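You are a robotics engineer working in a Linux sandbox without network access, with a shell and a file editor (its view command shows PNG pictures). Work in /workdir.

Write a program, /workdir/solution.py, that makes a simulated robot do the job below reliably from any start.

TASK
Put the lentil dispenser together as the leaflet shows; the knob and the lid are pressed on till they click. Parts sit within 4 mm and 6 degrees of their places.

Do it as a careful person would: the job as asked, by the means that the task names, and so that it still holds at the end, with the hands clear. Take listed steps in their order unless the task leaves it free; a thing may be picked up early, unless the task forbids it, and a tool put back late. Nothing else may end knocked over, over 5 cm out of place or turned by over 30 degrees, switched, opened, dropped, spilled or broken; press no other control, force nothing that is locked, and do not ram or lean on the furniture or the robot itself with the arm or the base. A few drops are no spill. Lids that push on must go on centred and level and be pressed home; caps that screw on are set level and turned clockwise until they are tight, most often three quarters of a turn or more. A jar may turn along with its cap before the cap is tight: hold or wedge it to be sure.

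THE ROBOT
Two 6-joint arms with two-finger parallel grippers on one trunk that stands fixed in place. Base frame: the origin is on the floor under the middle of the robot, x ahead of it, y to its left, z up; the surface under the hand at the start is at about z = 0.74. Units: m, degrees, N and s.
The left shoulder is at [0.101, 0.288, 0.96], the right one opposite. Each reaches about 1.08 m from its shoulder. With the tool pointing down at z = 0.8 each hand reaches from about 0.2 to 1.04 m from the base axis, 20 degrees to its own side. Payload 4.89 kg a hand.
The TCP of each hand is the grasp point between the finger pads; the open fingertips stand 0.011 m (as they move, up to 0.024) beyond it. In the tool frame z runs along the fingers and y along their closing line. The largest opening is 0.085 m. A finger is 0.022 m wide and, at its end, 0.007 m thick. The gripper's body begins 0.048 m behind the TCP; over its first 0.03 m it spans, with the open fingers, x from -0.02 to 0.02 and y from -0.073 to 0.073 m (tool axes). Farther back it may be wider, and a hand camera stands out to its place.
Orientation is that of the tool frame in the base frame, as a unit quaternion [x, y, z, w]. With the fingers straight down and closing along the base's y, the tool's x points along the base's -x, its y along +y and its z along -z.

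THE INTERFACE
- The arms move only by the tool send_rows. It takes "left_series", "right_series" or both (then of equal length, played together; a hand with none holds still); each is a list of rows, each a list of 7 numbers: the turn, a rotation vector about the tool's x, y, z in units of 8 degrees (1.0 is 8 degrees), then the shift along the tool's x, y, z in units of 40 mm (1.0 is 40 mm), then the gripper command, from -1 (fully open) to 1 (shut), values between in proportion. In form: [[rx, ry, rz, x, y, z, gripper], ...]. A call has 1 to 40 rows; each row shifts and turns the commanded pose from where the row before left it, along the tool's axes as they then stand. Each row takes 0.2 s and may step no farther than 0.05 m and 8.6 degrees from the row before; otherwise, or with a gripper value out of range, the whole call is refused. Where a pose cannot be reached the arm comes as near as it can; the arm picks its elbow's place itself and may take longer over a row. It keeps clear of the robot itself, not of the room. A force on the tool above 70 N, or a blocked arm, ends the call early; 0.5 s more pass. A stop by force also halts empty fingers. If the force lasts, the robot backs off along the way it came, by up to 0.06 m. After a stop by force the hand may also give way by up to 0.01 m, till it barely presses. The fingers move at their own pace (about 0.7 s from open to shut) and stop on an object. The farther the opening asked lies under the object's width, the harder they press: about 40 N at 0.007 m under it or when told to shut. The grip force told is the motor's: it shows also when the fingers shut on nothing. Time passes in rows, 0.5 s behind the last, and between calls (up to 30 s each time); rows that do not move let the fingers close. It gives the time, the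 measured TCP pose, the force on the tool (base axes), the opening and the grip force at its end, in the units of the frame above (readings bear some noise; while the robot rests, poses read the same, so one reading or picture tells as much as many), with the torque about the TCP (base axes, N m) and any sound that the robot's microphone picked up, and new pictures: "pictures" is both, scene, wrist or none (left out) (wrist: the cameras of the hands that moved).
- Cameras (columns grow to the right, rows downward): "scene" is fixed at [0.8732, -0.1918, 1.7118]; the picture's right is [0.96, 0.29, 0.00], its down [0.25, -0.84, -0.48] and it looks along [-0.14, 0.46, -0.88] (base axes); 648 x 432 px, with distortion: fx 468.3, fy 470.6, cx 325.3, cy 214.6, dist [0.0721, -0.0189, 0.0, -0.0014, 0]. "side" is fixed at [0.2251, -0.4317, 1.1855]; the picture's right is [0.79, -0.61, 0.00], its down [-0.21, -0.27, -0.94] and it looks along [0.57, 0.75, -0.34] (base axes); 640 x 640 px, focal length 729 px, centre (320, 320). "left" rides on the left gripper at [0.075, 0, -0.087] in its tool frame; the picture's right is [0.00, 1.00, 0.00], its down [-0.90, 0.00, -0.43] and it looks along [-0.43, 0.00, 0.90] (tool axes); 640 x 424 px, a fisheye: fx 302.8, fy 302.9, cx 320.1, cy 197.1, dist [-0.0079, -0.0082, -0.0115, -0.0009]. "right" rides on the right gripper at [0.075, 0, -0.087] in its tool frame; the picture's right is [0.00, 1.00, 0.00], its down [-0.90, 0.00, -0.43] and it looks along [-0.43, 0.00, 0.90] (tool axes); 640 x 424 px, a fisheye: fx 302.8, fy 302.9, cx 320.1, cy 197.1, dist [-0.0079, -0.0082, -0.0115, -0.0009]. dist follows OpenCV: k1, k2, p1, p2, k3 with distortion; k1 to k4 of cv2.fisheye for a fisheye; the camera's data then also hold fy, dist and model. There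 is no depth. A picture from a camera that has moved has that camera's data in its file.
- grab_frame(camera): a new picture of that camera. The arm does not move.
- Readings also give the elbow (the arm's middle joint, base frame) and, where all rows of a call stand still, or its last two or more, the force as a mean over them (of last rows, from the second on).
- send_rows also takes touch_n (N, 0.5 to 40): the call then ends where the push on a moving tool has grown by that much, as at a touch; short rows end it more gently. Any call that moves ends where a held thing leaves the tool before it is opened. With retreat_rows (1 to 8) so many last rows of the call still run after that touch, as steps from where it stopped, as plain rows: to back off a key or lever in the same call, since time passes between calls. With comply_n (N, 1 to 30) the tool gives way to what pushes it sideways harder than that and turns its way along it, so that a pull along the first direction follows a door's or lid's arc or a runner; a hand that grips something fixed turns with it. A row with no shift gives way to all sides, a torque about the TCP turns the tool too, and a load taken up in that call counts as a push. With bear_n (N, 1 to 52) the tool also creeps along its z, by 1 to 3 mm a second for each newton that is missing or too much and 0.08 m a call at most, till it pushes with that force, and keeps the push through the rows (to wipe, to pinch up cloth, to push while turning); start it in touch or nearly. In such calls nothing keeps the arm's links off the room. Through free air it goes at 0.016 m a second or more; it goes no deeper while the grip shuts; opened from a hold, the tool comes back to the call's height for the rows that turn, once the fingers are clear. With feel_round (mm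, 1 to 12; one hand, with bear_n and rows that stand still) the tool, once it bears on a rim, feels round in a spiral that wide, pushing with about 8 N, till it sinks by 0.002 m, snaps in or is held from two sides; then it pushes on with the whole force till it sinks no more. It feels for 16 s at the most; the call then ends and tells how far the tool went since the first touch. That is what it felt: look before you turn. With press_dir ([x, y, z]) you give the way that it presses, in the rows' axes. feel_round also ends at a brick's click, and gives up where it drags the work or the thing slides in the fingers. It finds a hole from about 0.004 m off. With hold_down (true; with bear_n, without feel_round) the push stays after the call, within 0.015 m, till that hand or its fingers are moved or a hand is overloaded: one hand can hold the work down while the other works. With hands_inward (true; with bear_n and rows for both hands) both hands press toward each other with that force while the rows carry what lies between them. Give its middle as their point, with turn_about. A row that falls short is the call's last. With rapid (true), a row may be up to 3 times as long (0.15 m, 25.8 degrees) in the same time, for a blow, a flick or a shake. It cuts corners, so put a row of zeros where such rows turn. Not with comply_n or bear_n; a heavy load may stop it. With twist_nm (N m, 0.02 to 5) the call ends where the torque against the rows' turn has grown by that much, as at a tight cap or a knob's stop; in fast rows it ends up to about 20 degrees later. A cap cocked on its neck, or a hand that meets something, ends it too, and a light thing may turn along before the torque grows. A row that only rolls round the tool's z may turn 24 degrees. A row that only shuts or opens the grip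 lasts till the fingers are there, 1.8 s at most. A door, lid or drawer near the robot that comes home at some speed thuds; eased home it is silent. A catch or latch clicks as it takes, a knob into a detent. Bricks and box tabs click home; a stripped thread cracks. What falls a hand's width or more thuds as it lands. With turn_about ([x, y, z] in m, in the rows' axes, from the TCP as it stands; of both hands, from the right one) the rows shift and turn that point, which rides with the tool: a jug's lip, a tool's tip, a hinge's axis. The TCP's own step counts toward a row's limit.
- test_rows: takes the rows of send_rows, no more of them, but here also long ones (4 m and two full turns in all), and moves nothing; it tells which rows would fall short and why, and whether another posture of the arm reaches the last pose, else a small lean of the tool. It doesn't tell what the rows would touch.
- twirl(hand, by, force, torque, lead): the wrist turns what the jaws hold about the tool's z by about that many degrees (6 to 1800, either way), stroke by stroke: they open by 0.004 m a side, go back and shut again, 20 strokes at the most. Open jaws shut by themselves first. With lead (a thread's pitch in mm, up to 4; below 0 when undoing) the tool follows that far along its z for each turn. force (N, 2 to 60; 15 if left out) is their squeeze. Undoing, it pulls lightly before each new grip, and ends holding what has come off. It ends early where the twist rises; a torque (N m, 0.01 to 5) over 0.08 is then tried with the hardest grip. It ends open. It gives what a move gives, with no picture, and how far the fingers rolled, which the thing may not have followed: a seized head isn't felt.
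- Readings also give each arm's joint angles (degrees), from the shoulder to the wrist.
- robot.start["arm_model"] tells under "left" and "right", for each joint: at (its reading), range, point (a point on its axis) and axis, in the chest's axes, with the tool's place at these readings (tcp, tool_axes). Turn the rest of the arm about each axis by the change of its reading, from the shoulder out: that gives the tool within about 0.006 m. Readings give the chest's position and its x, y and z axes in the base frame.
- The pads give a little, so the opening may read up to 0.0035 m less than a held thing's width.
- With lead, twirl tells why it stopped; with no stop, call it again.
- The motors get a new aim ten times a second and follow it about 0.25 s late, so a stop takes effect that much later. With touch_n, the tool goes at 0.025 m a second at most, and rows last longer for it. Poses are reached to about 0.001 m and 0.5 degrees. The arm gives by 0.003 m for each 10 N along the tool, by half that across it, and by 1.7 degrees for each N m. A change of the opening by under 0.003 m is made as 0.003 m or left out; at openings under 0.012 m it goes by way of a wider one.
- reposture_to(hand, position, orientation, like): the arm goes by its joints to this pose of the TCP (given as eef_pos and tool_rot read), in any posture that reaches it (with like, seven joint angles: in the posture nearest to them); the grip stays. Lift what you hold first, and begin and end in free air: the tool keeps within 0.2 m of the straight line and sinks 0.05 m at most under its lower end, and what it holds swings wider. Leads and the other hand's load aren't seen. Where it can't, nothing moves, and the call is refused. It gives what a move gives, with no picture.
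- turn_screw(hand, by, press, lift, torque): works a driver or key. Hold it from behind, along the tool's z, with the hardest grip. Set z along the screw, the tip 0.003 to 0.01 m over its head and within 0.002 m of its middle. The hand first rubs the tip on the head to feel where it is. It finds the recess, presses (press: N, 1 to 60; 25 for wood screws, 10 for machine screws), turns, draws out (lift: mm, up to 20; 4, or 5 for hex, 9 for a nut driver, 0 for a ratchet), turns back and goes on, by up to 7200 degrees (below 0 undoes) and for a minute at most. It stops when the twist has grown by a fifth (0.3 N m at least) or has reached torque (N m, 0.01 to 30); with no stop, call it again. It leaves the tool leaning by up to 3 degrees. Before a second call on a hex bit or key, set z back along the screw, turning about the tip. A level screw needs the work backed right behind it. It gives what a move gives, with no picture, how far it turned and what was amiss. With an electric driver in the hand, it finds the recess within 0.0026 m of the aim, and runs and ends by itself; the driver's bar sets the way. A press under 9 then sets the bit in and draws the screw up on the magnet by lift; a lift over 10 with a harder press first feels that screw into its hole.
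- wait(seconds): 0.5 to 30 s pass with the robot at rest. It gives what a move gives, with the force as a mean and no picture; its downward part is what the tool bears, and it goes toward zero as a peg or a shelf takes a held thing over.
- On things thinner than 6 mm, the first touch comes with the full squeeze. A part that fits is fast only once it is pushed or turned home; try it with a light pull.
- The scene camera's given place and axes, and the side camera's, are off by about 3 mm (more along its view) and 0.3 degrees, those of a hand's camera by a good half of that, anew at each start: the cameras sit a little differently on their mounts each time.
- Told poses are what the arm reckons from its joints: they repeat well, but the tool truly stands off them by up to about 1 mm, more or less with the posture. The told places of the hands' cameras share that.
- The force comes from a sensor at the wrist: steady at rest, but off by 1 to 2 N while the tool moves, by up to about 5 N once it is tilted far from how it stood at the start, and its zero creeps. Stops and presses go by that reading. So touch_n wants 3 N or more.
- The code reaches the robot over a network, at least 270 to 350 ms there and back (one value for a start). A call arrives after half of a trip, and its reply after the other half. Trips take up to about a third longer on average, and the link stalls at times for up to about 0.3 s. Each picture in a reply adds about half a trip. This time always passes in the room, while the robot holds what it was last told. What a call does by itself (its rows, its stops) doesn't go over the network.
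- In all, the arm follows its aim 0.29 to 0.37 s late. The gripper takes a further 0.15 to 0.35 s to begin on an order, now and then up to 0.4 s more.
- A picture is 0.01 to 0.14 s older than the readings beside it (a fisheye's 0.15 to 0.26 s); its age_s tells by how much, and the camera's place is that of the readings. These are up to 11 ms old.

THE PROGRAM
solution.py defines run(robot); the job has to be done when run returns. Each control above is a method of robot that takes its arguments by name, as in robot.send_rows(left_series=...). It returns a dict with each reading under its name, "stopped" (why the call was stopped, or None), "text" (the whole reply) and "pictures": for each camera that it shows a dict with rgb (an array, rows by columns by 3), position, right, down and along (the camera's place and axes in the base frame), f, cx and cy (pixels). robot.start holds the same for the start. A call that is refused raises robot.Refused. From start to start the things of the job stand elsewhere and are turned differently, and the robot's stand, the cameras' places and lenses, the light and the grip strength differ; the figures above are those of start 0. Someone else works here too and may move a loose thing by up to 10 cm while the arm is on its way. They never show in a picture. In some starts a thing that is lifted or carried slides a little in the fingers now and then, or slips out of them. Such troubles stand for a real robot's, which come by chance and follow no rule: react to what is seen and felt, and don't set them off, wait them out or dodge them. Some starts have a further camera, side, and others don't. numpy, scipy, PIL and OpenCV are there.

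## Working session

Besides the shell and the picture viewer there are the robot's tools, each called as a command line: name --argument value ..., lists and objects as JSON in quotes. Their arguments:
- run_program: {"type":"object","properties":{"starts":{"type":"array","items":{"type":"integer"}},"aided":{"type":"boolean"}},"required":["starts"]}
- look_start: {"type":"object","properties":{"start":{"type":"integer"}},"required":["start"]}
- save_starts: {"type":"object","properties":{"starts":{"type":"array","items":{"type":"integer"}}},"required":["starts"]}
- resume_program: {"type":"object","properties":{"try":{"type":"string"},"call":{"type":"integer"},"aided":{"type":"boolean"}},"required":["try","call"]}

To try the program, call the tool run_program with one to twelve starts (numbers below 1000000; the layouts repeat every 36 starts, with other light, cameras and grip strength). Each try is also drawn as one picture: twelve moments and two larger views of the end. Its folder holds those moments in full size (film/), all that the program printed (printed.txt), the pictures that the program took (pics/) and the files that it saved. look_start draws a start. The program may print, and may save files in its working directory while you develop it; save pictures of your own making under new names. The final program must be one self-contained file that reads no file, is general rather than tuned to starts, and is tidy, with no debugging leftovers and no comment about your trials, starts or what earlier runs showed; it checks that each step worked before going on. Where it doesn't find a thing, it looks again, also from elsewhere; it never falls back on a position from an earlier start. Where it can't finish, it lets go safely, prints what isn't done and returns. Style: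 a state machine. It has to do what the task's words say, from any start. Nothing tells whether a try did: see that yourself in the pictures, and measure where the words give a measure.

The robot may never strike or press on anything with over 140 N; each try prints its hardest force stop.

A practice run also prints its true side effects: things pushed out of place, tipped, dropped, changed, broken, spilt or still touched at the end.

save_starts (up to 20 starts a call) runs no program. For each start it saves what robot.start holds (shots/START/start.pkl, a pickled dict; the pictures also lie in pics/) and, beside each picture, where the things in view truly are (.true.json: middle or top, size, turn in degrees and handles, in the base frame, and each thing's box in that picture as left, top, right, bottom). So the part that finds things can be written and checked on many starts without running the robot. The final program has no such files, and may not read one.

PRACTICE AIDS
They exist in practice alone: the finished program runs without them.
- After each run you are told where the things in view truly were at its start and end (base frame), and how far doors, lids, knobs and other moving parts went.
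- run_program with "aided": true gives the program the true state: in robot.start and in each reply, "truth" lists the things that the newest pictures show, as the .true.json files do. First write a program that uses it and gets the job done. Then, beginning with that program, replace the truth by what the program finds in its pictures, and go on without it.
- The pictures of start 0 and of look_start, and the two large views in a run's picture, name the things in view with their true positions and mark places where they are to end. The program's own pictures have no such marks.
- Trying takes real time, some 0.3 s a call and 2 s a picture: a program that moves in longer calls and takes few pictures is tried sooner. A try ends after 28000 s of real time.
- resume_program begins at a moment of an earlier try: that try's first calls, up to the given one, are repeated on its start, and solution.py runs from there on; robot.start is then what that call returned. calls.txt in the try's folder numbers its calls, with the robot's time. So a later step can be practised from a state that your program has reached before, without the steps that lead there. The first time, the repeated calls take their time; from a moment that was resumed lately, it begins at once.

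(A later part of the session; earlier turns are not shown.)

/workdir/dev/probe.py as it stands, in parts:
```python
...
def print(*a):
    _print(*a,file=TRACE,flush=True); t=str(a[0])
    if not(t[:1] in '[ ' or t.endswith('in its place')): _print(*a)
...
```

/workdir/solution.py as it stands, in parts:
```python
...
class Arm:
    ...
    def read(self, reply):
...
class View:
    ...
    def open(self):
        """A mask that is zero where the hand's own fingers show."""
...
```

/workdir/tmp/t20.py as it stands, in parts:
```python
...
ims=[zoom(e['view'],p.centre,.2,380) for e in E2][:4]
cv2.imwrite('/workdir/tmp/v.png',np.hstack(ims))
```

run_program --starts '[157,158,159,160,161,162,163,164,165,166]'

```text
start 157: the program ran to its end; ended at 673 s after 315 calls; force stops 0; side effects: none; picture: runs/039_start157/film.png
truly, at the start (base frame, m): dispenser foot middle [0.803, 0.334, 0.772], turned 178.0 degrees; spill tray middle [0.837, 0.471, 0.762], turned -90.0 degrees; catch cup middle [0.755, 0.683, 0.777], turned 20.0 degrees; post middle [0.697, 0.445, 0.798], turned -90.0 degrees; post middle [0.697, 0.505, 0.798], turned -90.0 degrees; bridge middle [0.851, 0.576, 0.766], turned -173.0 degrees; wheel housing middle [0.65, 0.267, 0.787], turned 97.0 degrees; paddle wheel middle [0.712, 0.175, 0.775], turned -90.0 degrees; canister middle [0.835, -0.012, 0.794], turned 90.0 degrees; turning knob middle [0.859, 0.107, 0.766], turned 23.0 degrees; canister lid middle [0.695, -0.066, 0.769], turned 155.0 degrees; dispenser board middle [0.772, 0.311, 0.758], turned -90.0 degrees
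truly, at the end (base frame, m): dispenser foot middle [0.805, 0.332, 0.772], turned 169.0 degrees; spill tray middle [0.804, 0.332, 0.776], turned 168.0 degrees; catch cup middle [0.805, 0.332, 0.795], turned -8.0 degrees; post middle [0.748, 0.344, 0.812], turned -101.0 degrees; post middle [0.862, 0.32, 0.812], turned -101.0 degrees; bridge middle [0.805, 0.332, 0.85], turned 169.0 degrees; wheel housing middle [0.805, 0.333, 0.879], turned 169.0 degrees; paddle wheel middle [0.805, 0.328, 0.887], turned -11.0 degrees; canister middle [0.805, 0.334, 0.94], turned -11.0 degrees; turning knob middle [0.797, 0.293, 0.887], turned -11.0 degrees; canister lid middle [0.805, 0.334, 0.986], turned 169.0 degrees; door lever middle [0.489, 0.972, 1.021], turned to -0.0 degrees (shut 0.0, open 40.0); checked napkin middle [0.82, -0.192, 0.761], its own corners [[0.827, -0.147, 0.741], [0.717, -0.17, 0.742], [0.845, -0.2, 0.78], [0.909, -0.246, 0.741]], 27% lying open
truly, parts that move: door lever turns from 0 (shut) to 40 (open) degrees: -0 at the start, -0 to -0 on the way, -0 at the end
the tray is in its place
the cup is in its place
the first post is in its place
the second post is in its place
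the bridge is in its place
the housing is in its place
the wheel is in its place
the knob is in its place
the canister is in its place
The dispenser is put together.

start 158: the program ran to its end; ended at 890 s after 423 calls; force stops 0; side effects: none; picture: runs/039_start158/film.png
truly, at the start (base frame, m): dispenser foot middle [0.774, 0.32, 0.772], turned -90.0 degrees; spill tray middle [0.866, 0.472, 0.762], turned 25.0 degrees; catch cup middle [0.668, 0.587, 0.777], turned -86.0 degrees; post middle [0.699, 0.455, 0.798], turned -90.0 degrees; post middle [0.699, 0.515, 0.798], turned -90.0 degrees; bridge middle [0.878, 0.691, 0.759], turned 91.0 degrees; wheel housing middle [0.815, 0.154, 0.787], turned 8.0 degrees; paddle wheel middle [0.713, 0.185, 0.775], turned -90.0 degrees; canister middle [0.863, 0.004, 0.794], turned 59.0 degrees; turning knob middle [0.74, -0.062, 0.766], turned 147.0 degrees; canister lid middle [0.646, 0.003, 0.769], turned 95.0 degrees; checked napkin middle [0.82, -0.192, 0.761], its own corners [[0.827, -0.147, 0.741], [0.717, -0.17, 0.742], [0.845, -0.2, 0.78], [0.909, -0.246, 0.741]], 27% lying open; door lever middle [0.489, 0.972, 1.021], turned to -0.0 degrees (shut 0.0, open 40.0); dispenser board middle [0.774, 0.32, 0.758], turned -90.0 degrees
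truly, at the end (base frame, m): dispenser foot middle [0.773, 0.318, 0.772], turned -80.0 degrees; spill tray middle [0.773, 0.318, 0.776], turned -80.0 degrees; catch cup middle [0.774, 0.317, 0.795], turned -76.0 degrees; post middle [0.763, 0.375, 0.812], turned -80.0 degrees; post middle [0.783, 0.261, 0.812], turned -80.0 degrees; bridge middle [0.773, 0.318, 0.85], turned -80.0 degrees; wheel housing middle [0.774, 0.318, 0.879], turned 100.0 degrees; paddle wheel middle [0.769, 0.318, 0.887], turned -80.0 degrees; canister middle [0.775, 0.317, 0.94], turned 10.0 degrees; turning knob middle [0.733, 0.311, 0.887], turned 100.0 degrees; canister lid middle [0.775, 0.317, 0.986], turned 10.0 degrees; door lever middle [0.489, 0.972, 1.021], turned to -0.0 degrees (shut 0.0, open 40.0); checked napkin middle [0.82, -0.192, 0.761], its own corners [[0.827, -0.147, 0.741], [0.717, -0.17, 0.742], [0.845, -0.2, 0.78], [0.909, -0.246, 0.741]], 27% lying open
truly, parts that move: door lever turns from 0 (shut) to 40 (open) degrees: -0 at the start, -0 to -0 on the way, -0 at the end
the tray is in its place
the cup is in its place
the first post is in its place
the second post is in its place
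the bridge is in its place
the housing is in its place
the wheel is in its place
the knob stopped 13.3 mm short
the knob stopped 13.2 mm short
the knob stopped 13.1 mm short
the knob stopped 12.8 mm short
the knob stopped 12.6 mm short
the knob is in its place
the canister is in its place
The dispenser is put together.

start 159: the program ran to its end; ended at 887 s after 408 calls; force stops 0; side effects: none; picture: runs/039_start159/film.png
truly, at the start (base frame, m): dispenser foot middle [0.785, 0.346, 0.772], turned -3.0 degrees; spill tray middle [0.839, 0.48, 0.762], turned -90.0 degrees; catch cup middle [0.73, 0.648, 0.777], turned -40.0 degrees; post middle [0.699, 0.455, 0.798], turned -90.0 degrees; post middle [0.699, 0.515, 0.798], turned -90.0 degrees; bridge middle [0.893, 0.701, 0.759], turned -156.0 degrees; wheel housing middle [0.98, -0.02, 0.768], turned -161.0 degrees; paddle wheel middle [0.713, 0.185, 0.775], turned -90.0 degrees; canister middle [0.801, 0.071, 0.794], turned 95.0 degrees; turning knob middle [0.887, 0.078, 0.766], turned 88.0 degrees; canister lid middle [0.696, 0.03, 0.769], turned -73.0 degrees; dispenser board middle [0.774, 0.32, 0.758], turned -90.0 degrees; checked napkin middle [0.82, -0.192, 0.761], its own corners [[0.827, -0.147, 0.741], [0.717, -0.17, 0.742], [0.845, -0.2, 0.78], [0.909, -0.246, 0.741]], 27% lying open
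truly, at the end (base frame, m): dispenser foot middle [0.783, 0.345, 0.772], turned -13.0 degrees; spill tray middle [0.782, 0.345, 0.776], turned 167.0 degrees; catch cup middle [0.783, 0.346, 0.795], turned -67.0 degrees; post middle [0.726, 0.358, 0.812], turned -103.0 degrees; post middle [0.839, 0.332, 0.812], turned -103.0 degrees; bridge middle [0.782, 0.345, 0.85], turned 167.0 degrees; wheel housing middle [0.782, 0.346, 0.879], turned -13.0 degrees; paddle wheel middle [0.781, 0.341, 0.887], turned -13.0 degrees; canister middle [0.781, 0.347, 0.94], turned 167.0 degrees; turning knob middle [0.773, 0.306, 0.887], turned -13.0 degrees; canister lid middle [0.781, 0.347, 0.986], turned -103.0 degrees; door lever middle [0.489, 0.972, 1.021], turned to -0.0 degrees (shut 0.0, open 40.0); checked napkin middle [0.82, -0.192, 0.761], its own corners [[0.827, -0.147, 0.741], [0.717, -0.17, 0.742], [0.845, -0.2, 0.78], [0.909, -0.246, 0.741]], 27% lying open
truly, parts that move: door lever turns from 0 (shut) to 40 (open) degrees: -0 at the start, -0 to -0 on the way, -0 at the end
the tray is in its place
the cup is in its place
the first post is in its place
the second post is in its place
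the bridge is in its place
the housing is in its place
approach: the wheel is no longer where it was
the wheel is in its place
the knob is in its place
the canister is in its place
The dispenser is put together.

start 160: the program ran to its end; ended at 719 s after 335 calls; force stops 0; side effects: none; picture: runs/039_start160/film.png
truly, at the start (base frame, m): dispenser foot middle [0.818, 0.277, 0.772], turned -19.0 degrees; spill tray middle [0.791, 0.444, 0.762], turned 108.0 degrees; catch cup middle [0.734, 0.618, 0.777], turned -30.0 degrees; post middle [0.697, 0.421, 0.798], turned -90.0 degrees; post middle [0.697, 0.481, 0.798], turned -90.0 degrees; bridge middle [0.863, 0.616, 0.766], turned 86.0 degrees; wheel housing middle [0.652, 0.253, 0.787], turned -176.0 degrees; paddle wheel middle [0.712, 0.151, 0.775], turned -90.0 degrees; canister middle [0.87, -0.026, 0.794], turned -66.0 degrees; turning knob middle [0.644, 0.079, 0.766], turned 91.0 degrees; canister lid middle [0.694, 0.002, 0.769], turned -178.0 degrees; checked napkin middle [0.82, -0.192, 0.761], its own corners [[0.827, -0.147, 0.741], [0.717, -0.17, 0.742], [0.845, -0.2, 0.78], [0.909, -0.246, 0.741]], 27% lying open
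truly, at the end (base frame, m): dispenser foot middle [0.818, 0.277, 0.772], turned -19.0 degrees; spill tray middle [0.817, 0.277, 0.776], turned 161.0 degrees; catch cup middle [0.817, 0.277, 0.795], turned -65.0 degrees; post middle [0.763, 0.296, 0.812], turned -109.0 degrees; post middle [0.873, 0.258, 0.812], turned -109.0 degrees; bridge middle [0.818, 0.277, 0.85], turned -19.0 degrees; wheel housing middle [0.817, 0.278, 0.879], turned -19.0 degrees; paddle wheel middle [0.816, 0.273, 0.887], turned -20.0 degrees; canister middle [0.817, 0.279, 0.94], turned -109.0 degrees; turning knob middle [0.804, 0.239, 0.887], turned 160.0 degrees; canister lid middle [0.817, 0.278, 0.986], turned 161.0 degrees; door lever middle [0.489, 0.972, 1.021], turned to -0.0 degrees (shut 0.0, open 40.0); checked napkin middle [0.82, -0.192, 0.761], its own corners [[0.827, -0.147, 0.741], [0.717, -0.17, 0.742], [0.845, -0.2, 0.78], [0.909, -0.246, 0.741]], 27% lying open
truly, parts that move: door lever turns from 0 (shut) to 40 (open) degrees: -0 at the start, -0 to -0 on the way, -0 at the end
the tray is in its place
the cup is in its place
the first post is in its place
the second post is in its place
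grasp: the hand met something on its way to the bridge
approach: the bridge is no longer where it was
the bridge is in its place
the housing is in its place
the wheel is in its place
the knob is in its place
the canister is in its place
The dispenser is put together.

start 161: the program ran to its end; ended at 893 s after 408 calls; force stops 0; side effects: none; picture: runs/039_start161/film.png
truly, at the start (base frame, m): dispenser foot middle [0.85, 0.341, 0.772], turned 2.0 degrees; spill tray middle [0.889, 0.48, 0.762], turned -90.0 degrees; catch cup middle [0.754, 0.626, 0.777], turned 150.0 degrees; post middle [0.749, 0.455, 0.798], turned -90.0 degrees; post middle [0.749, 0.515, 0.798], turned -90.0 degrees; bridge middle [0.916, 0.655, 0.766], turned -13.0 degrees; wheel housing middle [0.863, 0.154, 0.787], turned -144.0 degrees; paddle wheel middle [0.763, 0.185, 0.775], turned -90.0 degrees; canister middle [0.941, 0.021, 0.794], turned -10.0 degrees; turning knob middle [0.719, -0.126, 0.75], turned 39.0 degrees; canister lid middle [0.816, -0.021, 0.769], turned -80.0 degrees; dispenser board middle [0.824, 0.32, 0.758], turned -90.0 degrees
truly, at the end (base frame, m): dispenser foot middle [0.831, 0.32, 0.772], turned -18.0 degrees; spill tray middle [0.831, 0.321, 0.776], turned 162.0 degrees; catch cup middle [0.831, 0.321, 0.795], turned 117.0 degrees; post middle [0.776, 0.338, 0.812], turned -108.0 degrees; post middle [0.886, 0.302, 0.812], turned -108.0 degrees; bridge middle [0.831, 0.32, 0.85], turned -18.0 degrees; wheel housing middle [0.832, 0.32, 0.879], turned -18.0 degrees; paddle wheel middle [0.831, 0.316, 0.887], turned -18.0 degrees; canister middle [0.832, 0.321, 0.94], turned -109.0 degrees; turning knob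 middle [0.819, 0.281, 0.887], turned 162.0 degrees; canister lid middle [0.832, 0.321, 0.986], turned -108.0 degrees; door lever middle [0.539, 0.972, 1.021], turned to -0.0 degrees (shut 0.0, open 40.0)
truly, parts that move: door lever turns from 0 (shut) to 40 (open) degrees: -0 at the start, -0 to -0 on the way, -0 at the end; door turns from 0 (shut) to 100 (open) degrees: 0 at the start, 0 to 0 on the way, 0 at the end
the tray is in its place
the cup is in its place
the first post is in its place
the second post is in its place
the bridge is in its place
the housing is in its place
the wheel is in its place
the knob is in its place
the canister is in its place
The dispenser is put together.

start 162: the program ran to its end; ended at 702 s after 318 calls; force stops 0; side effects: none; picture: runs/039_start162/film.png
truly, at the start (base frame, m): dispenser foot middle [0.782, 0.337, 0.772], turned -157.0 degrees; spill tray middle [0.839, 0.48, 0.762], turned -90.0 degrees; catch cup middle [0.718, 0.611, 0.777], turned -49.0 degrees; post middle [0.699, 0.455, 0.798], turned -90.0 degrees; post middle [0.699, 0.515, 0.798], turned -90.0 degrees; bridge middle [0.877, 0.644, 0.766], turned 52.0 degrees; wheel housing middle [0.818, 0.19, 0.787], turned 82.0 degrees; paddle wheel middle [0.713, 0.185, 0.775], turned -90.0 degrees; canister middle [0.862, 0.021, 0.794], turned 123.0 degrees; turning knob middle [0.775, 0.073, 0.766], turned 88.0 degrees; canister lid middle [0.67, 0.019, 0.769], turned 22.0 degrees; checked napkin middle [0.82, -0.192, 0.761], its own corners [[0.827, -0.146, 0.741], [0.717, -0.17, 0.742], [0.845, -0.199, 0.78], [0.909, -0.246, 0.741]], 27% lying open; dispenser board middle [0.774, 0.32, 0.758], turned -90.0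 degrees
truly, at the end (base frame, m): dispenser foot middle [0.782, 0.334, 0.772], turned -7.0 degrees; spill tray middle [0.782, 0.334, 0.776], turned 173.0 degrees; catch cup middle [0.783, 0.333, 0.795], turned -72.0 degrees; post middle [0.724, 0.341, 0.812], turned -97.0 degrees; post middle [0.839, 0.327, 0.812], turned -97.0 degrees; bridge middle [0.782, 0.334, 0.85], turned -7.0 degrees; wheel housing middle [0.783, 0.335, 0.879], turned 173.0 degrees; paddle wheel middle [0.782, 0.33, 0.887], turned -7.0 degrees; canister middle [0.783, 0.335, 0.94], turned 83.0 degrees; turning knob middle [0.778, 0.294, 0.887], turned -7.0 degrees; canister lid middle [0.783, 0.335, 0.986], turned -7.0 degrees; door lever middle [0.489, 0.972, 1.021], turned to -0.0 degrees (shut 0.0, open 40.0); checked napkin middle [0.82, -0.192, 0.761], its own corners [[0.827, -0.146, 0.741], [0.717, -0.17, 0.742], [0.845, -0.199, 0.78], [0.909, -0.246, 0.741]], 27% lying open
truly, parts that move: door lever turns from 0 (shut) to 40 (open) degrees: -0 at the start, -0 to -0 on the way, -0 at the end
the tray is in its place
the cup is in its place
the first post is in its place
the second post is in its place
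the bridge is in its place
the housing is in its place
the wheel is in its place
the knob is in its place
the canister is in its place
The dispenser is put together.

start 163: the program ran to its end; ended at 744 s after 336 calls; force stops 0; side effects: none; picture: runs/039_start163/film.png
truly, at the start (base frame, m): dispenser foot middle [0.713, 0.332, 0.772], turned -175.0 degrees; spill tray middle [0.818, 0.477, 0.762], turned -60.0 degrees; catch cup middle [0.714, 0.614, 0.777], turned 100.0 degrees; post middle [0.699, 0.455, 0.798], turned -90.0 degrees; post middle [0.699, 0.515, 0.798], turned -90.0 degrees; bridge middle [0.854, 0.682, 0.759], turned -116.0 degrees; wheel housing middle [0.849, 0.185, 0.787], turned -90.0 degrees; paddle wheel middle [0.713, 0.185, 0.775], turned -90.0 degrees; canister middle [0.672, -0.03, 0.794], turned 162.0 degrees; turning knob middle [0.73, 0.104, 0.766], turned -135.0 degrees; canister lid middle [0.798, -0.029, 0.769], turned 78.0 degrees; door lever middle [0.489, 0.972, 1.021], turned to -0.0 degrees (shut 0.0, open 40.0); checked napkin middle [0.82, -0.192, 0.761], its own corners [[0.827, -0.147, 0.741], [0.717, -0.17, 0.742], [0.845, -0.2, 0.78], [0.909, -0.246, 0.741]], 27% lying open
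truly, at the end (base frame, m): dispenser foot middle [0.713, 0.332, 0.772], turned -175.0 degrees; spill tray middle [0.713, 0.331, 0.776], turned 5.0 degrees; catch cup middle [0.714, 0.331, 0.795], turned 74.0 degrees; post middle [0.656, 0.327, 0.812], turned -85.0 degrees; post middle [0.771, 0.336, 0.812], turned -85.0 degrees; bridge middle [0.714, 0.332, 0.85], turned -175.0 degrees; wheel housing middle [0.714, 0.332, 0.879], turned -175.0 degrees; paddle wheel middle [0.715, 0.327, 0.887], turned 5.0 degrees; canister middle [0.715, 0.332, 0.94], turned 96.0 degrees; turning knob middle [0.719, 0.291, 0.887], turned 5.0 degrees; canister lid middle [0.715, 0.332, 0.986], turned 95.0 degrees; door lever middle [0.489, 0.972, 1.021], turned to -0.0 degrees (shut 0.0, open 40.0); checked napkin middle [0.82, -0.192, 0.761], its own corners [[0.827, -0.147, 0.741], [0.717, -0.17, 0.742], [0.845, -0.2, 0.78], [0.909, -0.246, 0.741]], 27% lying open
truly, parts that move: door lever turns from 0 (shut) to 40 (open) degrees: -0 at the start, -0 to -0 on the way, -0 at the end
the tray is in its place
the cup is in its place
the first post is in its place
the second post is in its place
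grasp: the bridge is not between the fingers
the bridge is in its place
the housing is in its place
the wheel is in its place
the knob is in its place
the canister is in its place
The dispenser is put together.

start 164: the program ran to its end; ended at 854 s after 396 calls; force stops 0; side effects: none; picture: runs/039_start164/film.png
truly, at the start (base frame, m): dispenser foot middle [0.815, 0.307, 0.772], turned 12.0 degrees; spill tray middle [0.793, 0.471, 0.762], turned 84.0 degrees; catch cup middle [0.695, 0.675, 0.777], turned 135.0 degrees; post middle [0.699, 0.455, 0.798], turned -90.0 degrees; post middle [0.699, 0.515, 0.798], turned -90.0 degrees; bridge middle [0.801, 0.62, 0.766], turned 68.0 degrees; wheel housing middle [0.849, 0.185, 0.787], turned -90.0 degrees; paddle wheel middle [0.713, 0.185, 0.775], turned -90.0 degrees; canister middle [0.827, 0.068, 0.794], turned 6.0 degrees; turning knob middle [0.729, -0.094, 0.75], turned -17.0 degrees; canister lid middle [0.675, 0.074, 0.769], turned -17.0 degrees; checked napkin middle [0.82, -0.192, 0.761], its own corners [[0.827, -0.146, 0.741], [0.717, -0.17, 0.742], [0.845, -0.199, 0.78], [0.909, -0.246, 0.741]], 27% lying open
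truly, at the end (base frame, m): dispenser foot middle [0.815, 0.305, 0.772], turned 171.0 degrees; spill tray middle [0.815, 0.304, 0.776], turned -9.0 degrees; catch cup middle [0.815, 0.303, 0.795], turned 112.0 degrees; post middle [0.758, 0.313, 0.812], turned -99.0 degrees; post middle [0.873, 0.295, 0.812], turned -99.0 degrees; bridge middle [0.815, 0.305, 0.85], turned -9.0 degrees; wheel housing middle [0.816, 0.305, 0.879], turned -9.0 degrees; paddle wheel middle [0.816, 0.3, 0.887], turned -9.0 degrees; canister middle [0.815, 0.306, 0.94], turned 81.0 degrees; turning knob middle [0.81, 0.265, 0.887], turned -8.0 degrees; canister lid middle [0.815, 0.306, 0.986], turned -9.0 degrees; door lever middle [0.489, 0.972, 1.021], turned to -0.0 degrees (shut 0.0, open 40.0); checked napkin middle [0.82, -0.192, 0.761], its own corners [[0.827, -0.146, 0.741], [0.717, -0.17, 0.742], [0.845, -0.199, 0.78], [0.909, -0.246, 0.741]], 27% lying open
truly, parts that move: door lever turns from 0 (shut) to 40 (open) degrees: -0 at the start, -0 to -0 on the way, -0 at the end
the tray is in its place
the cup is in its place
the first post is in its place
the second post is in its place
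the bridge is in its place
the housing is in its place
the wheel is in its place
the knob stopped 11.9 mm short
the knob stopped 12.0 mm short
the knob stopped 11.3 mm short
the knob is in its place
the canister is in its place
The dispenser is put together.

start 165: the program ran to its end; ended at 867 s after 400 calls; force stops 0; side effects: none; picture: runs/039_start165/film.png
truly, at the start (base frame, m): dispenser foot middle [0.774, 0.409, 0.772], turned -90.0 degrees; spill tray middle [0.838, 0.569, 0.762], turned -90.0 degrees; catch cup middle [0.684, 0.686, 0.777], turned -36.0 degrees; post middle [0.698, 0.543, 0.798], turned -90.0 degrees; post middle [0.698, 0.603, 0.798], turned -90.0 degrees; bridge middle [0.803, 0.751, 0.759], turned 86.0 degrees; wheel housing middle [0.821, 0.279, 0.787], turned 138.0 degrees; paddle wheel middle [0.714, 0.273, 0.775], turned -90.0 degrees; canister middle [0.866, 0.126, 0.794], turned 85.0 degrees; turning knob middle [0.663, 0.116, 0.766], turned 14.0 degrees; canister lid middle [0.697, 0.039, 0.769], turned 87.0 degrees; checked napkin middle [0.82, -0.092, 0.761], its own corners [[0.827, -0.047, 0.741], [0.717, -0.07, 0.742], [0.845, -0.1, 0.78], [0.909, -0.146, 0.741]], 27% lying open
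truly, at the end (base frame, m): dispenser foot middle [0.755, 0.405, 0.772], turned -50.0 degrees; spill tray middle [0.755, 0.405, 0.776], turned 130.0 degrees; catch cup middle [0.755, 0.404, 0.795], turned -56.0 degrees; post middle [0.717, 0.45, 0.812], turned -50.0 degrees; post middle [0.792, 0.361, 0.812], turned -50.0 degrees; bridge middle [0.755, 0.405, 0.85], turned -50.0 degrees; wheel housing middle [0.755, 0.406, 0.879], turned 130.0 degrees; paddle wheel middle [0.751, 0.403, 0.887], turned -50.0 degrees; canister middle [0.755, 0.407, 0.94], turned 130.0 degrees; turning knob middle [0.724, 0.38, 0.887], turned 130.0 degrees; canister lid middle [0.755, 0.407, 0.986], turned 40.0 degrees
the tray is in its place
the cup is in its place
the first post is in its place
the second post is in its place
carry: the part left the fingers
the bridge is in its place
the housing is in its place
the wheel is in its place
the knob stopped 12.7 mm short
the knob stopped 12.9 mm short
the knob is in its place
the canister is in its place
The dispenser is put together.

start 166: the program ran to its end; ended at 849 s after 400 calls; force stops 0; side effects: none; picture: runs/039_start166/film.png
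truly, at the start (base frame, m): dispenser foot middle [0.762, 0.296, 0.772], turned -4.0 degrees; spill tray middle [0.852, 0.455, 0.762], turned 28.0 degrees; catch cup middle [0.672, 0.629, 0.777], turned -120.0 degrees; post middle [0.699, 0.455, 0.798], turned -90.0 degrees; post middle [0.699, 0.515, 0.798], turned -90.0 degrees; bridge middle [0.86, 0.645, 0.766], turned -128.0 degrees; wheel housing middle [0.849, 0.127, 0.787], turned 34.0 degrees; paddle wheel middle [0.713, 0.185, 0.775], turned -90.0 degrees; canister middle [0.835, -0.007, 0.794], turned 117.0 degrees; turning knob middle [0.75, 0.116, 0.766], turned -55.0 degrees; canister lid middle [0.708, -0.053, 0.769], turned -137.0 degrees; checked napkin middle [0.82, -0.192, 0.761], its own corners [[0.827, -0.147, 0.741], [0.717, -0.17, 0.742], [0.845, -0.2, 0.78], [0.909, -0.246, 0.741]], 27% lying open; dispenser board middle [0.774, 0.32, 0.758], turned -90.0 degrees
truly, at the end (base frame, m): dispenser foot middle [0.762, 0.296, 0.772], turned -4.0 degrees; spill tray middle [0.761, 0.295, 0.776], turned -4.0 degrees; catch cup middle [0.762, 0.294, 0.795], turned -154.0 degrees; post middle [0.704, 0.299, 0.812], turned -94.0 degrees; post middle [0.82, 0.291, 0.812], turned -94.0 degrees; bridge middle [0.762, 0.296, 0.85], turned 176.0 degrees; wheel housing middle [0.761, 0.296, 0.879], turned 176.0 degrees; paddle wheel middle [0.761, 0.291, 0.887], turned -5.0 degrees; canister middle [0.76, 0.297, 0.94], turned -4.0 degrees; turning knob middle [0.758, 0.255, 0.887], turned 176.0 degrees; canister lid middle [0.76, 0.297, 0.986], turned -94.0 degrees; door lever middle [0.489, 0.972, 1.021], turned to -0.0 degrees (shut 0.0, open 40.0); checked napkin middle [0.82, -0.192, 0.761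], its own corners [[0.827, -0.147, 0.741], [0.717, -0.17, 0.742], [0.845, -0.2, 0.78], [0.909, -0.246, 0.741]], 27% lying open
truly, parts that move: door lever turns from 0 (shut) to 40 (open) degrees: -0 at the start, -0 to -0 on the way, -0 at the end
the tray is in its place
the cup is in its place
aim: the first post cannot be put in as it lies in the hand
the first post is in its place
the second post is in its place
the bridge is in its place
the housing is in its place
the wheel is in its place
the knob is in its place
approach: the canister is no longer where it was
the canister is in its place
The dispenser is put together.
```

```bash
cd /workdir; cmp solution.py tmp/final_b.py && echo same; cmp runs/039_start157/solution.py solution.py && echo same_as_run; grep -c NONE tmp/mc2.txt; awk '/tried/{n+=$3} END{print n}' tmp/mc2.txt; grep NONE tmp/mc2.txt | awk '{print $2}' | sort | uniq -c; grep -il "leant\|stops so far" runs/039_*/printed.txt runs/039_*/calls.txt; python3 - <<'E'
import cv2,numpy as np
ims=[]
for s in range(157,167):
    im=cv2.imread(f'/workdir/runs/039_start{s}/film.png'); h=im.shape[0]
    a=im[600:,:620]; a=cv2.resize(a,None,fx=.62,fy=.62,interpolation=cv2.INTER_AREA); cv2.putText(a,str(s),(5,18),0,.6,(0,0,255),2); ims.append(a)
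ims+= [0*ims[0]]*2
cv2.imwrite('/workdir/tmp/v.png',np.vstack([np.hstack(ims[i:i+4]) for i in range(0,12,4)]))
E
ls runs/039_start157/pics | tail -4; ls runs/039_start157/film
```

```text
same
same_as_run
24
3240
      3 bridge
      1 canister
      1 cup
      1 foot
      4 knob
      7 tray
      7 wheel
356_left.json
356_left.png
358_left.json
358_left.png
00_0s.png
01_28s.png
02_80s.png
03_110s.png
04_138s.png
05_177s.png
06_222s.png
07_277s.png
08_345s.png
09_460s.png
10_574s.png
11_673s.png
```

View /workdir/tmp/v.png

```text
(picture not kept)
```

```bash
cd /workdir; python3 - <<'E'
import cv2,numpy as np,glob
ims=[]
for s in range(157,167):
    im=cv2.imread(sorted(glob.glob(f'/workdir/runs/039_start{s}/pics/*_left.png'))[-2])
    a=(255*(im[0:330,170:470]/255.)**.75).astype(np.uint8); cv2.putText(a,str(s),(5,18),0,.6,(0,0,255),2); ims.append(a)
cv2.imwrite('/workdir/tmp/v.png',np.vstack([np.hstack(ims[:5]),np.hstack(ims[5:])]))
E
cmp solution.py runs/039_start166/solution.py && echo "solution.py is the file that ran"
echo "-- file access / aids / leftovers:"; grep -n -i -E "open\(|pickle|truth|import os|import sys|imread|imwrite|np\.(load|save)|TODO|debug|trial run|start [0-9]+|earlier run" solution.py
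echo "-- prints:"; grep -n "print(" solution.py | cut -c1-140
echo "-- long lines:"; awk 'length>120' solution.py | wc -l; python3 -m pyflakes solution.py 2>&1 | head -5
echo "-- unused names:"; python3 - <<'E'
import ast,re
s=open('/workdir/solution.py').read()
for n in ast.walk(ast.parse(s)):
    if isinstance(n,(ast.FunctionDef,ast.ClassDef)) and not n.name.startswith('__') and len(re.findall(r'\b'+n.name+r'\b',s))<2: print(n.name)
E
echo "-- comments:"; grep -o "# .*" solution.py | grep -v -- "---" | cut -c1-130
```

```text
solution.py is the file that ran
-- file access / aids / leftovers:
732:    def open(self):
-- prints:
1806:        print(f'{state.__name__}: {trouble}')
2135:        print(f'the {move.name} stopped {short / MM:.1f} mm short')
2261:                print(f'the {part.name} is in its place')
2346:            print(f'Not done: the {", the ".join(left_out)}.')
2348:            print('Not done: all parts are on, but the dispenser is not seen standing straight.')
2350:            print('The dispenser is put together.')
-- long lines:
0
python3.13: No module named pyflakes
-- unused names:
-- comments:
# the directions in the part that can point up when it rests
# the motions that leave it looking the same
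# the motions that leave it looking nearly the same
# the share of its edges that can be expected to show
# where the board has sockets for the loose posts
# its pose in the carrier's frame
# how far it sinks in, in mm
# how far short it may seem, in mm, and yet be past the rim
# in the carrier's frame
# In the leaflet's order. The knob's side is -y; it is aimed a little high, since the axle can lift but not sink.
# what the posts bear
# they turn and slide freely, so they tell nothing of how the rest stands
# leans of posts and head; slumped, all play in the sockets is used up
# in which they can come to rest
# reach to spare in m, below zero out of reach or beyond a joint's range
# the last joint's angle
# the middles of the wrist joints and of the forearm
# how the camera sits off its told place
# tool poses on the way to which something went wrong
# in the tool frame
# contrast is judged above this
# None while it is not known where it is
# whether it was found in an odd pose or faintly, and wants a closer look
# +1 or -1 on the outline, by the side that the thing is on; else 0
# how surely an edge shows there
# directions of edges
# scores of a fit
# just how the head stands off upright, in the foot's frame
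# finds that a closer look did not bear out
# any straight edge looks like a post that is half sunk into it
# from where a hand looks before it closes in
# how far before its seat's rim a part waits
# room left under a carried part, as it may slide in the fingers
# in the part's frame
# which of the part's like poses the grasp refers to
# whether the goal is the part's place in the dispenser
# In the housing's frame: the shut right hand, with its fingertips' upper edge on the middle of the knob's face.
# hand, y on the board, yaw
# for each part, before the job is given up
# how far an arm gives for each newton
# the held part's pose in the tool frame
# the same when the fingers had just closed
# foot's pose and sway as the left arm knows them, while it holds the housing
# that hand's pose when it took hold
# whether the dispenser need not be looked over
# of the seat, with the present grasp
# whatever it is, the hands have to end empty and clear
# seen end on, the knob tells little
```

View /workdir/tmp/v.png

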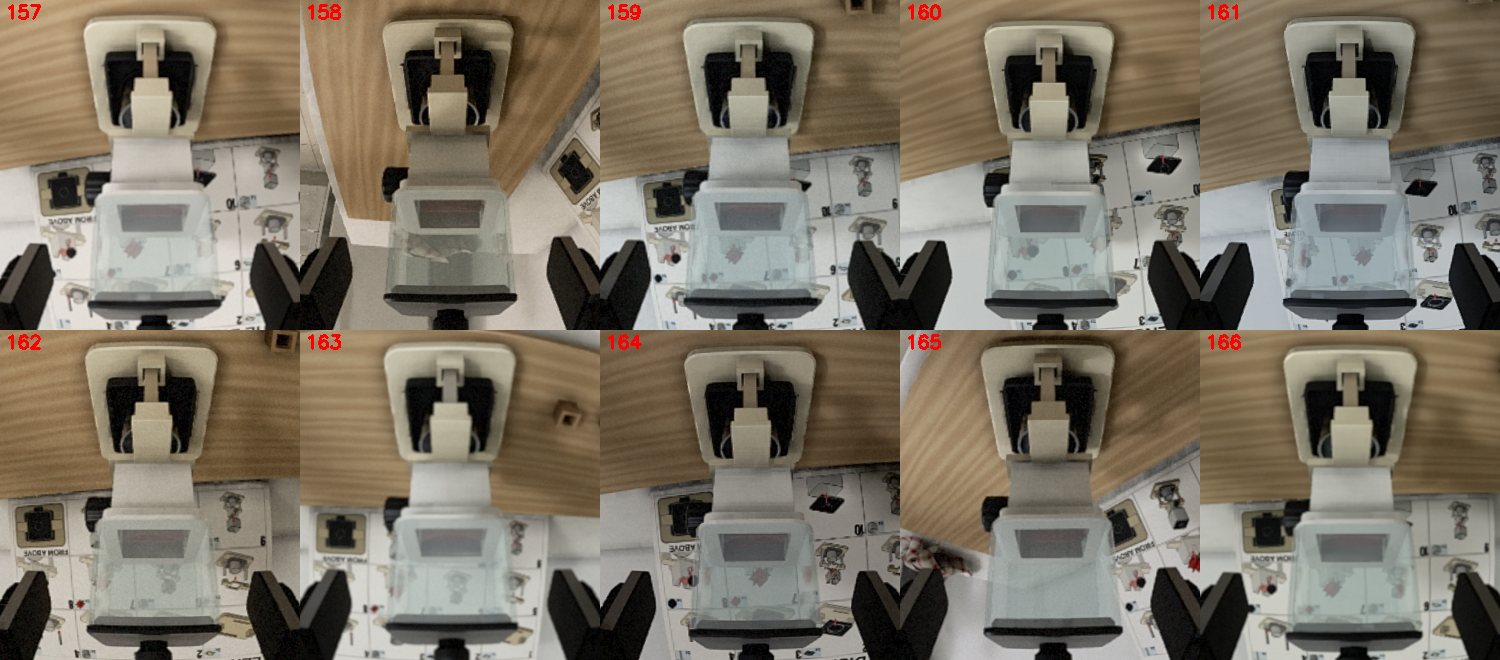

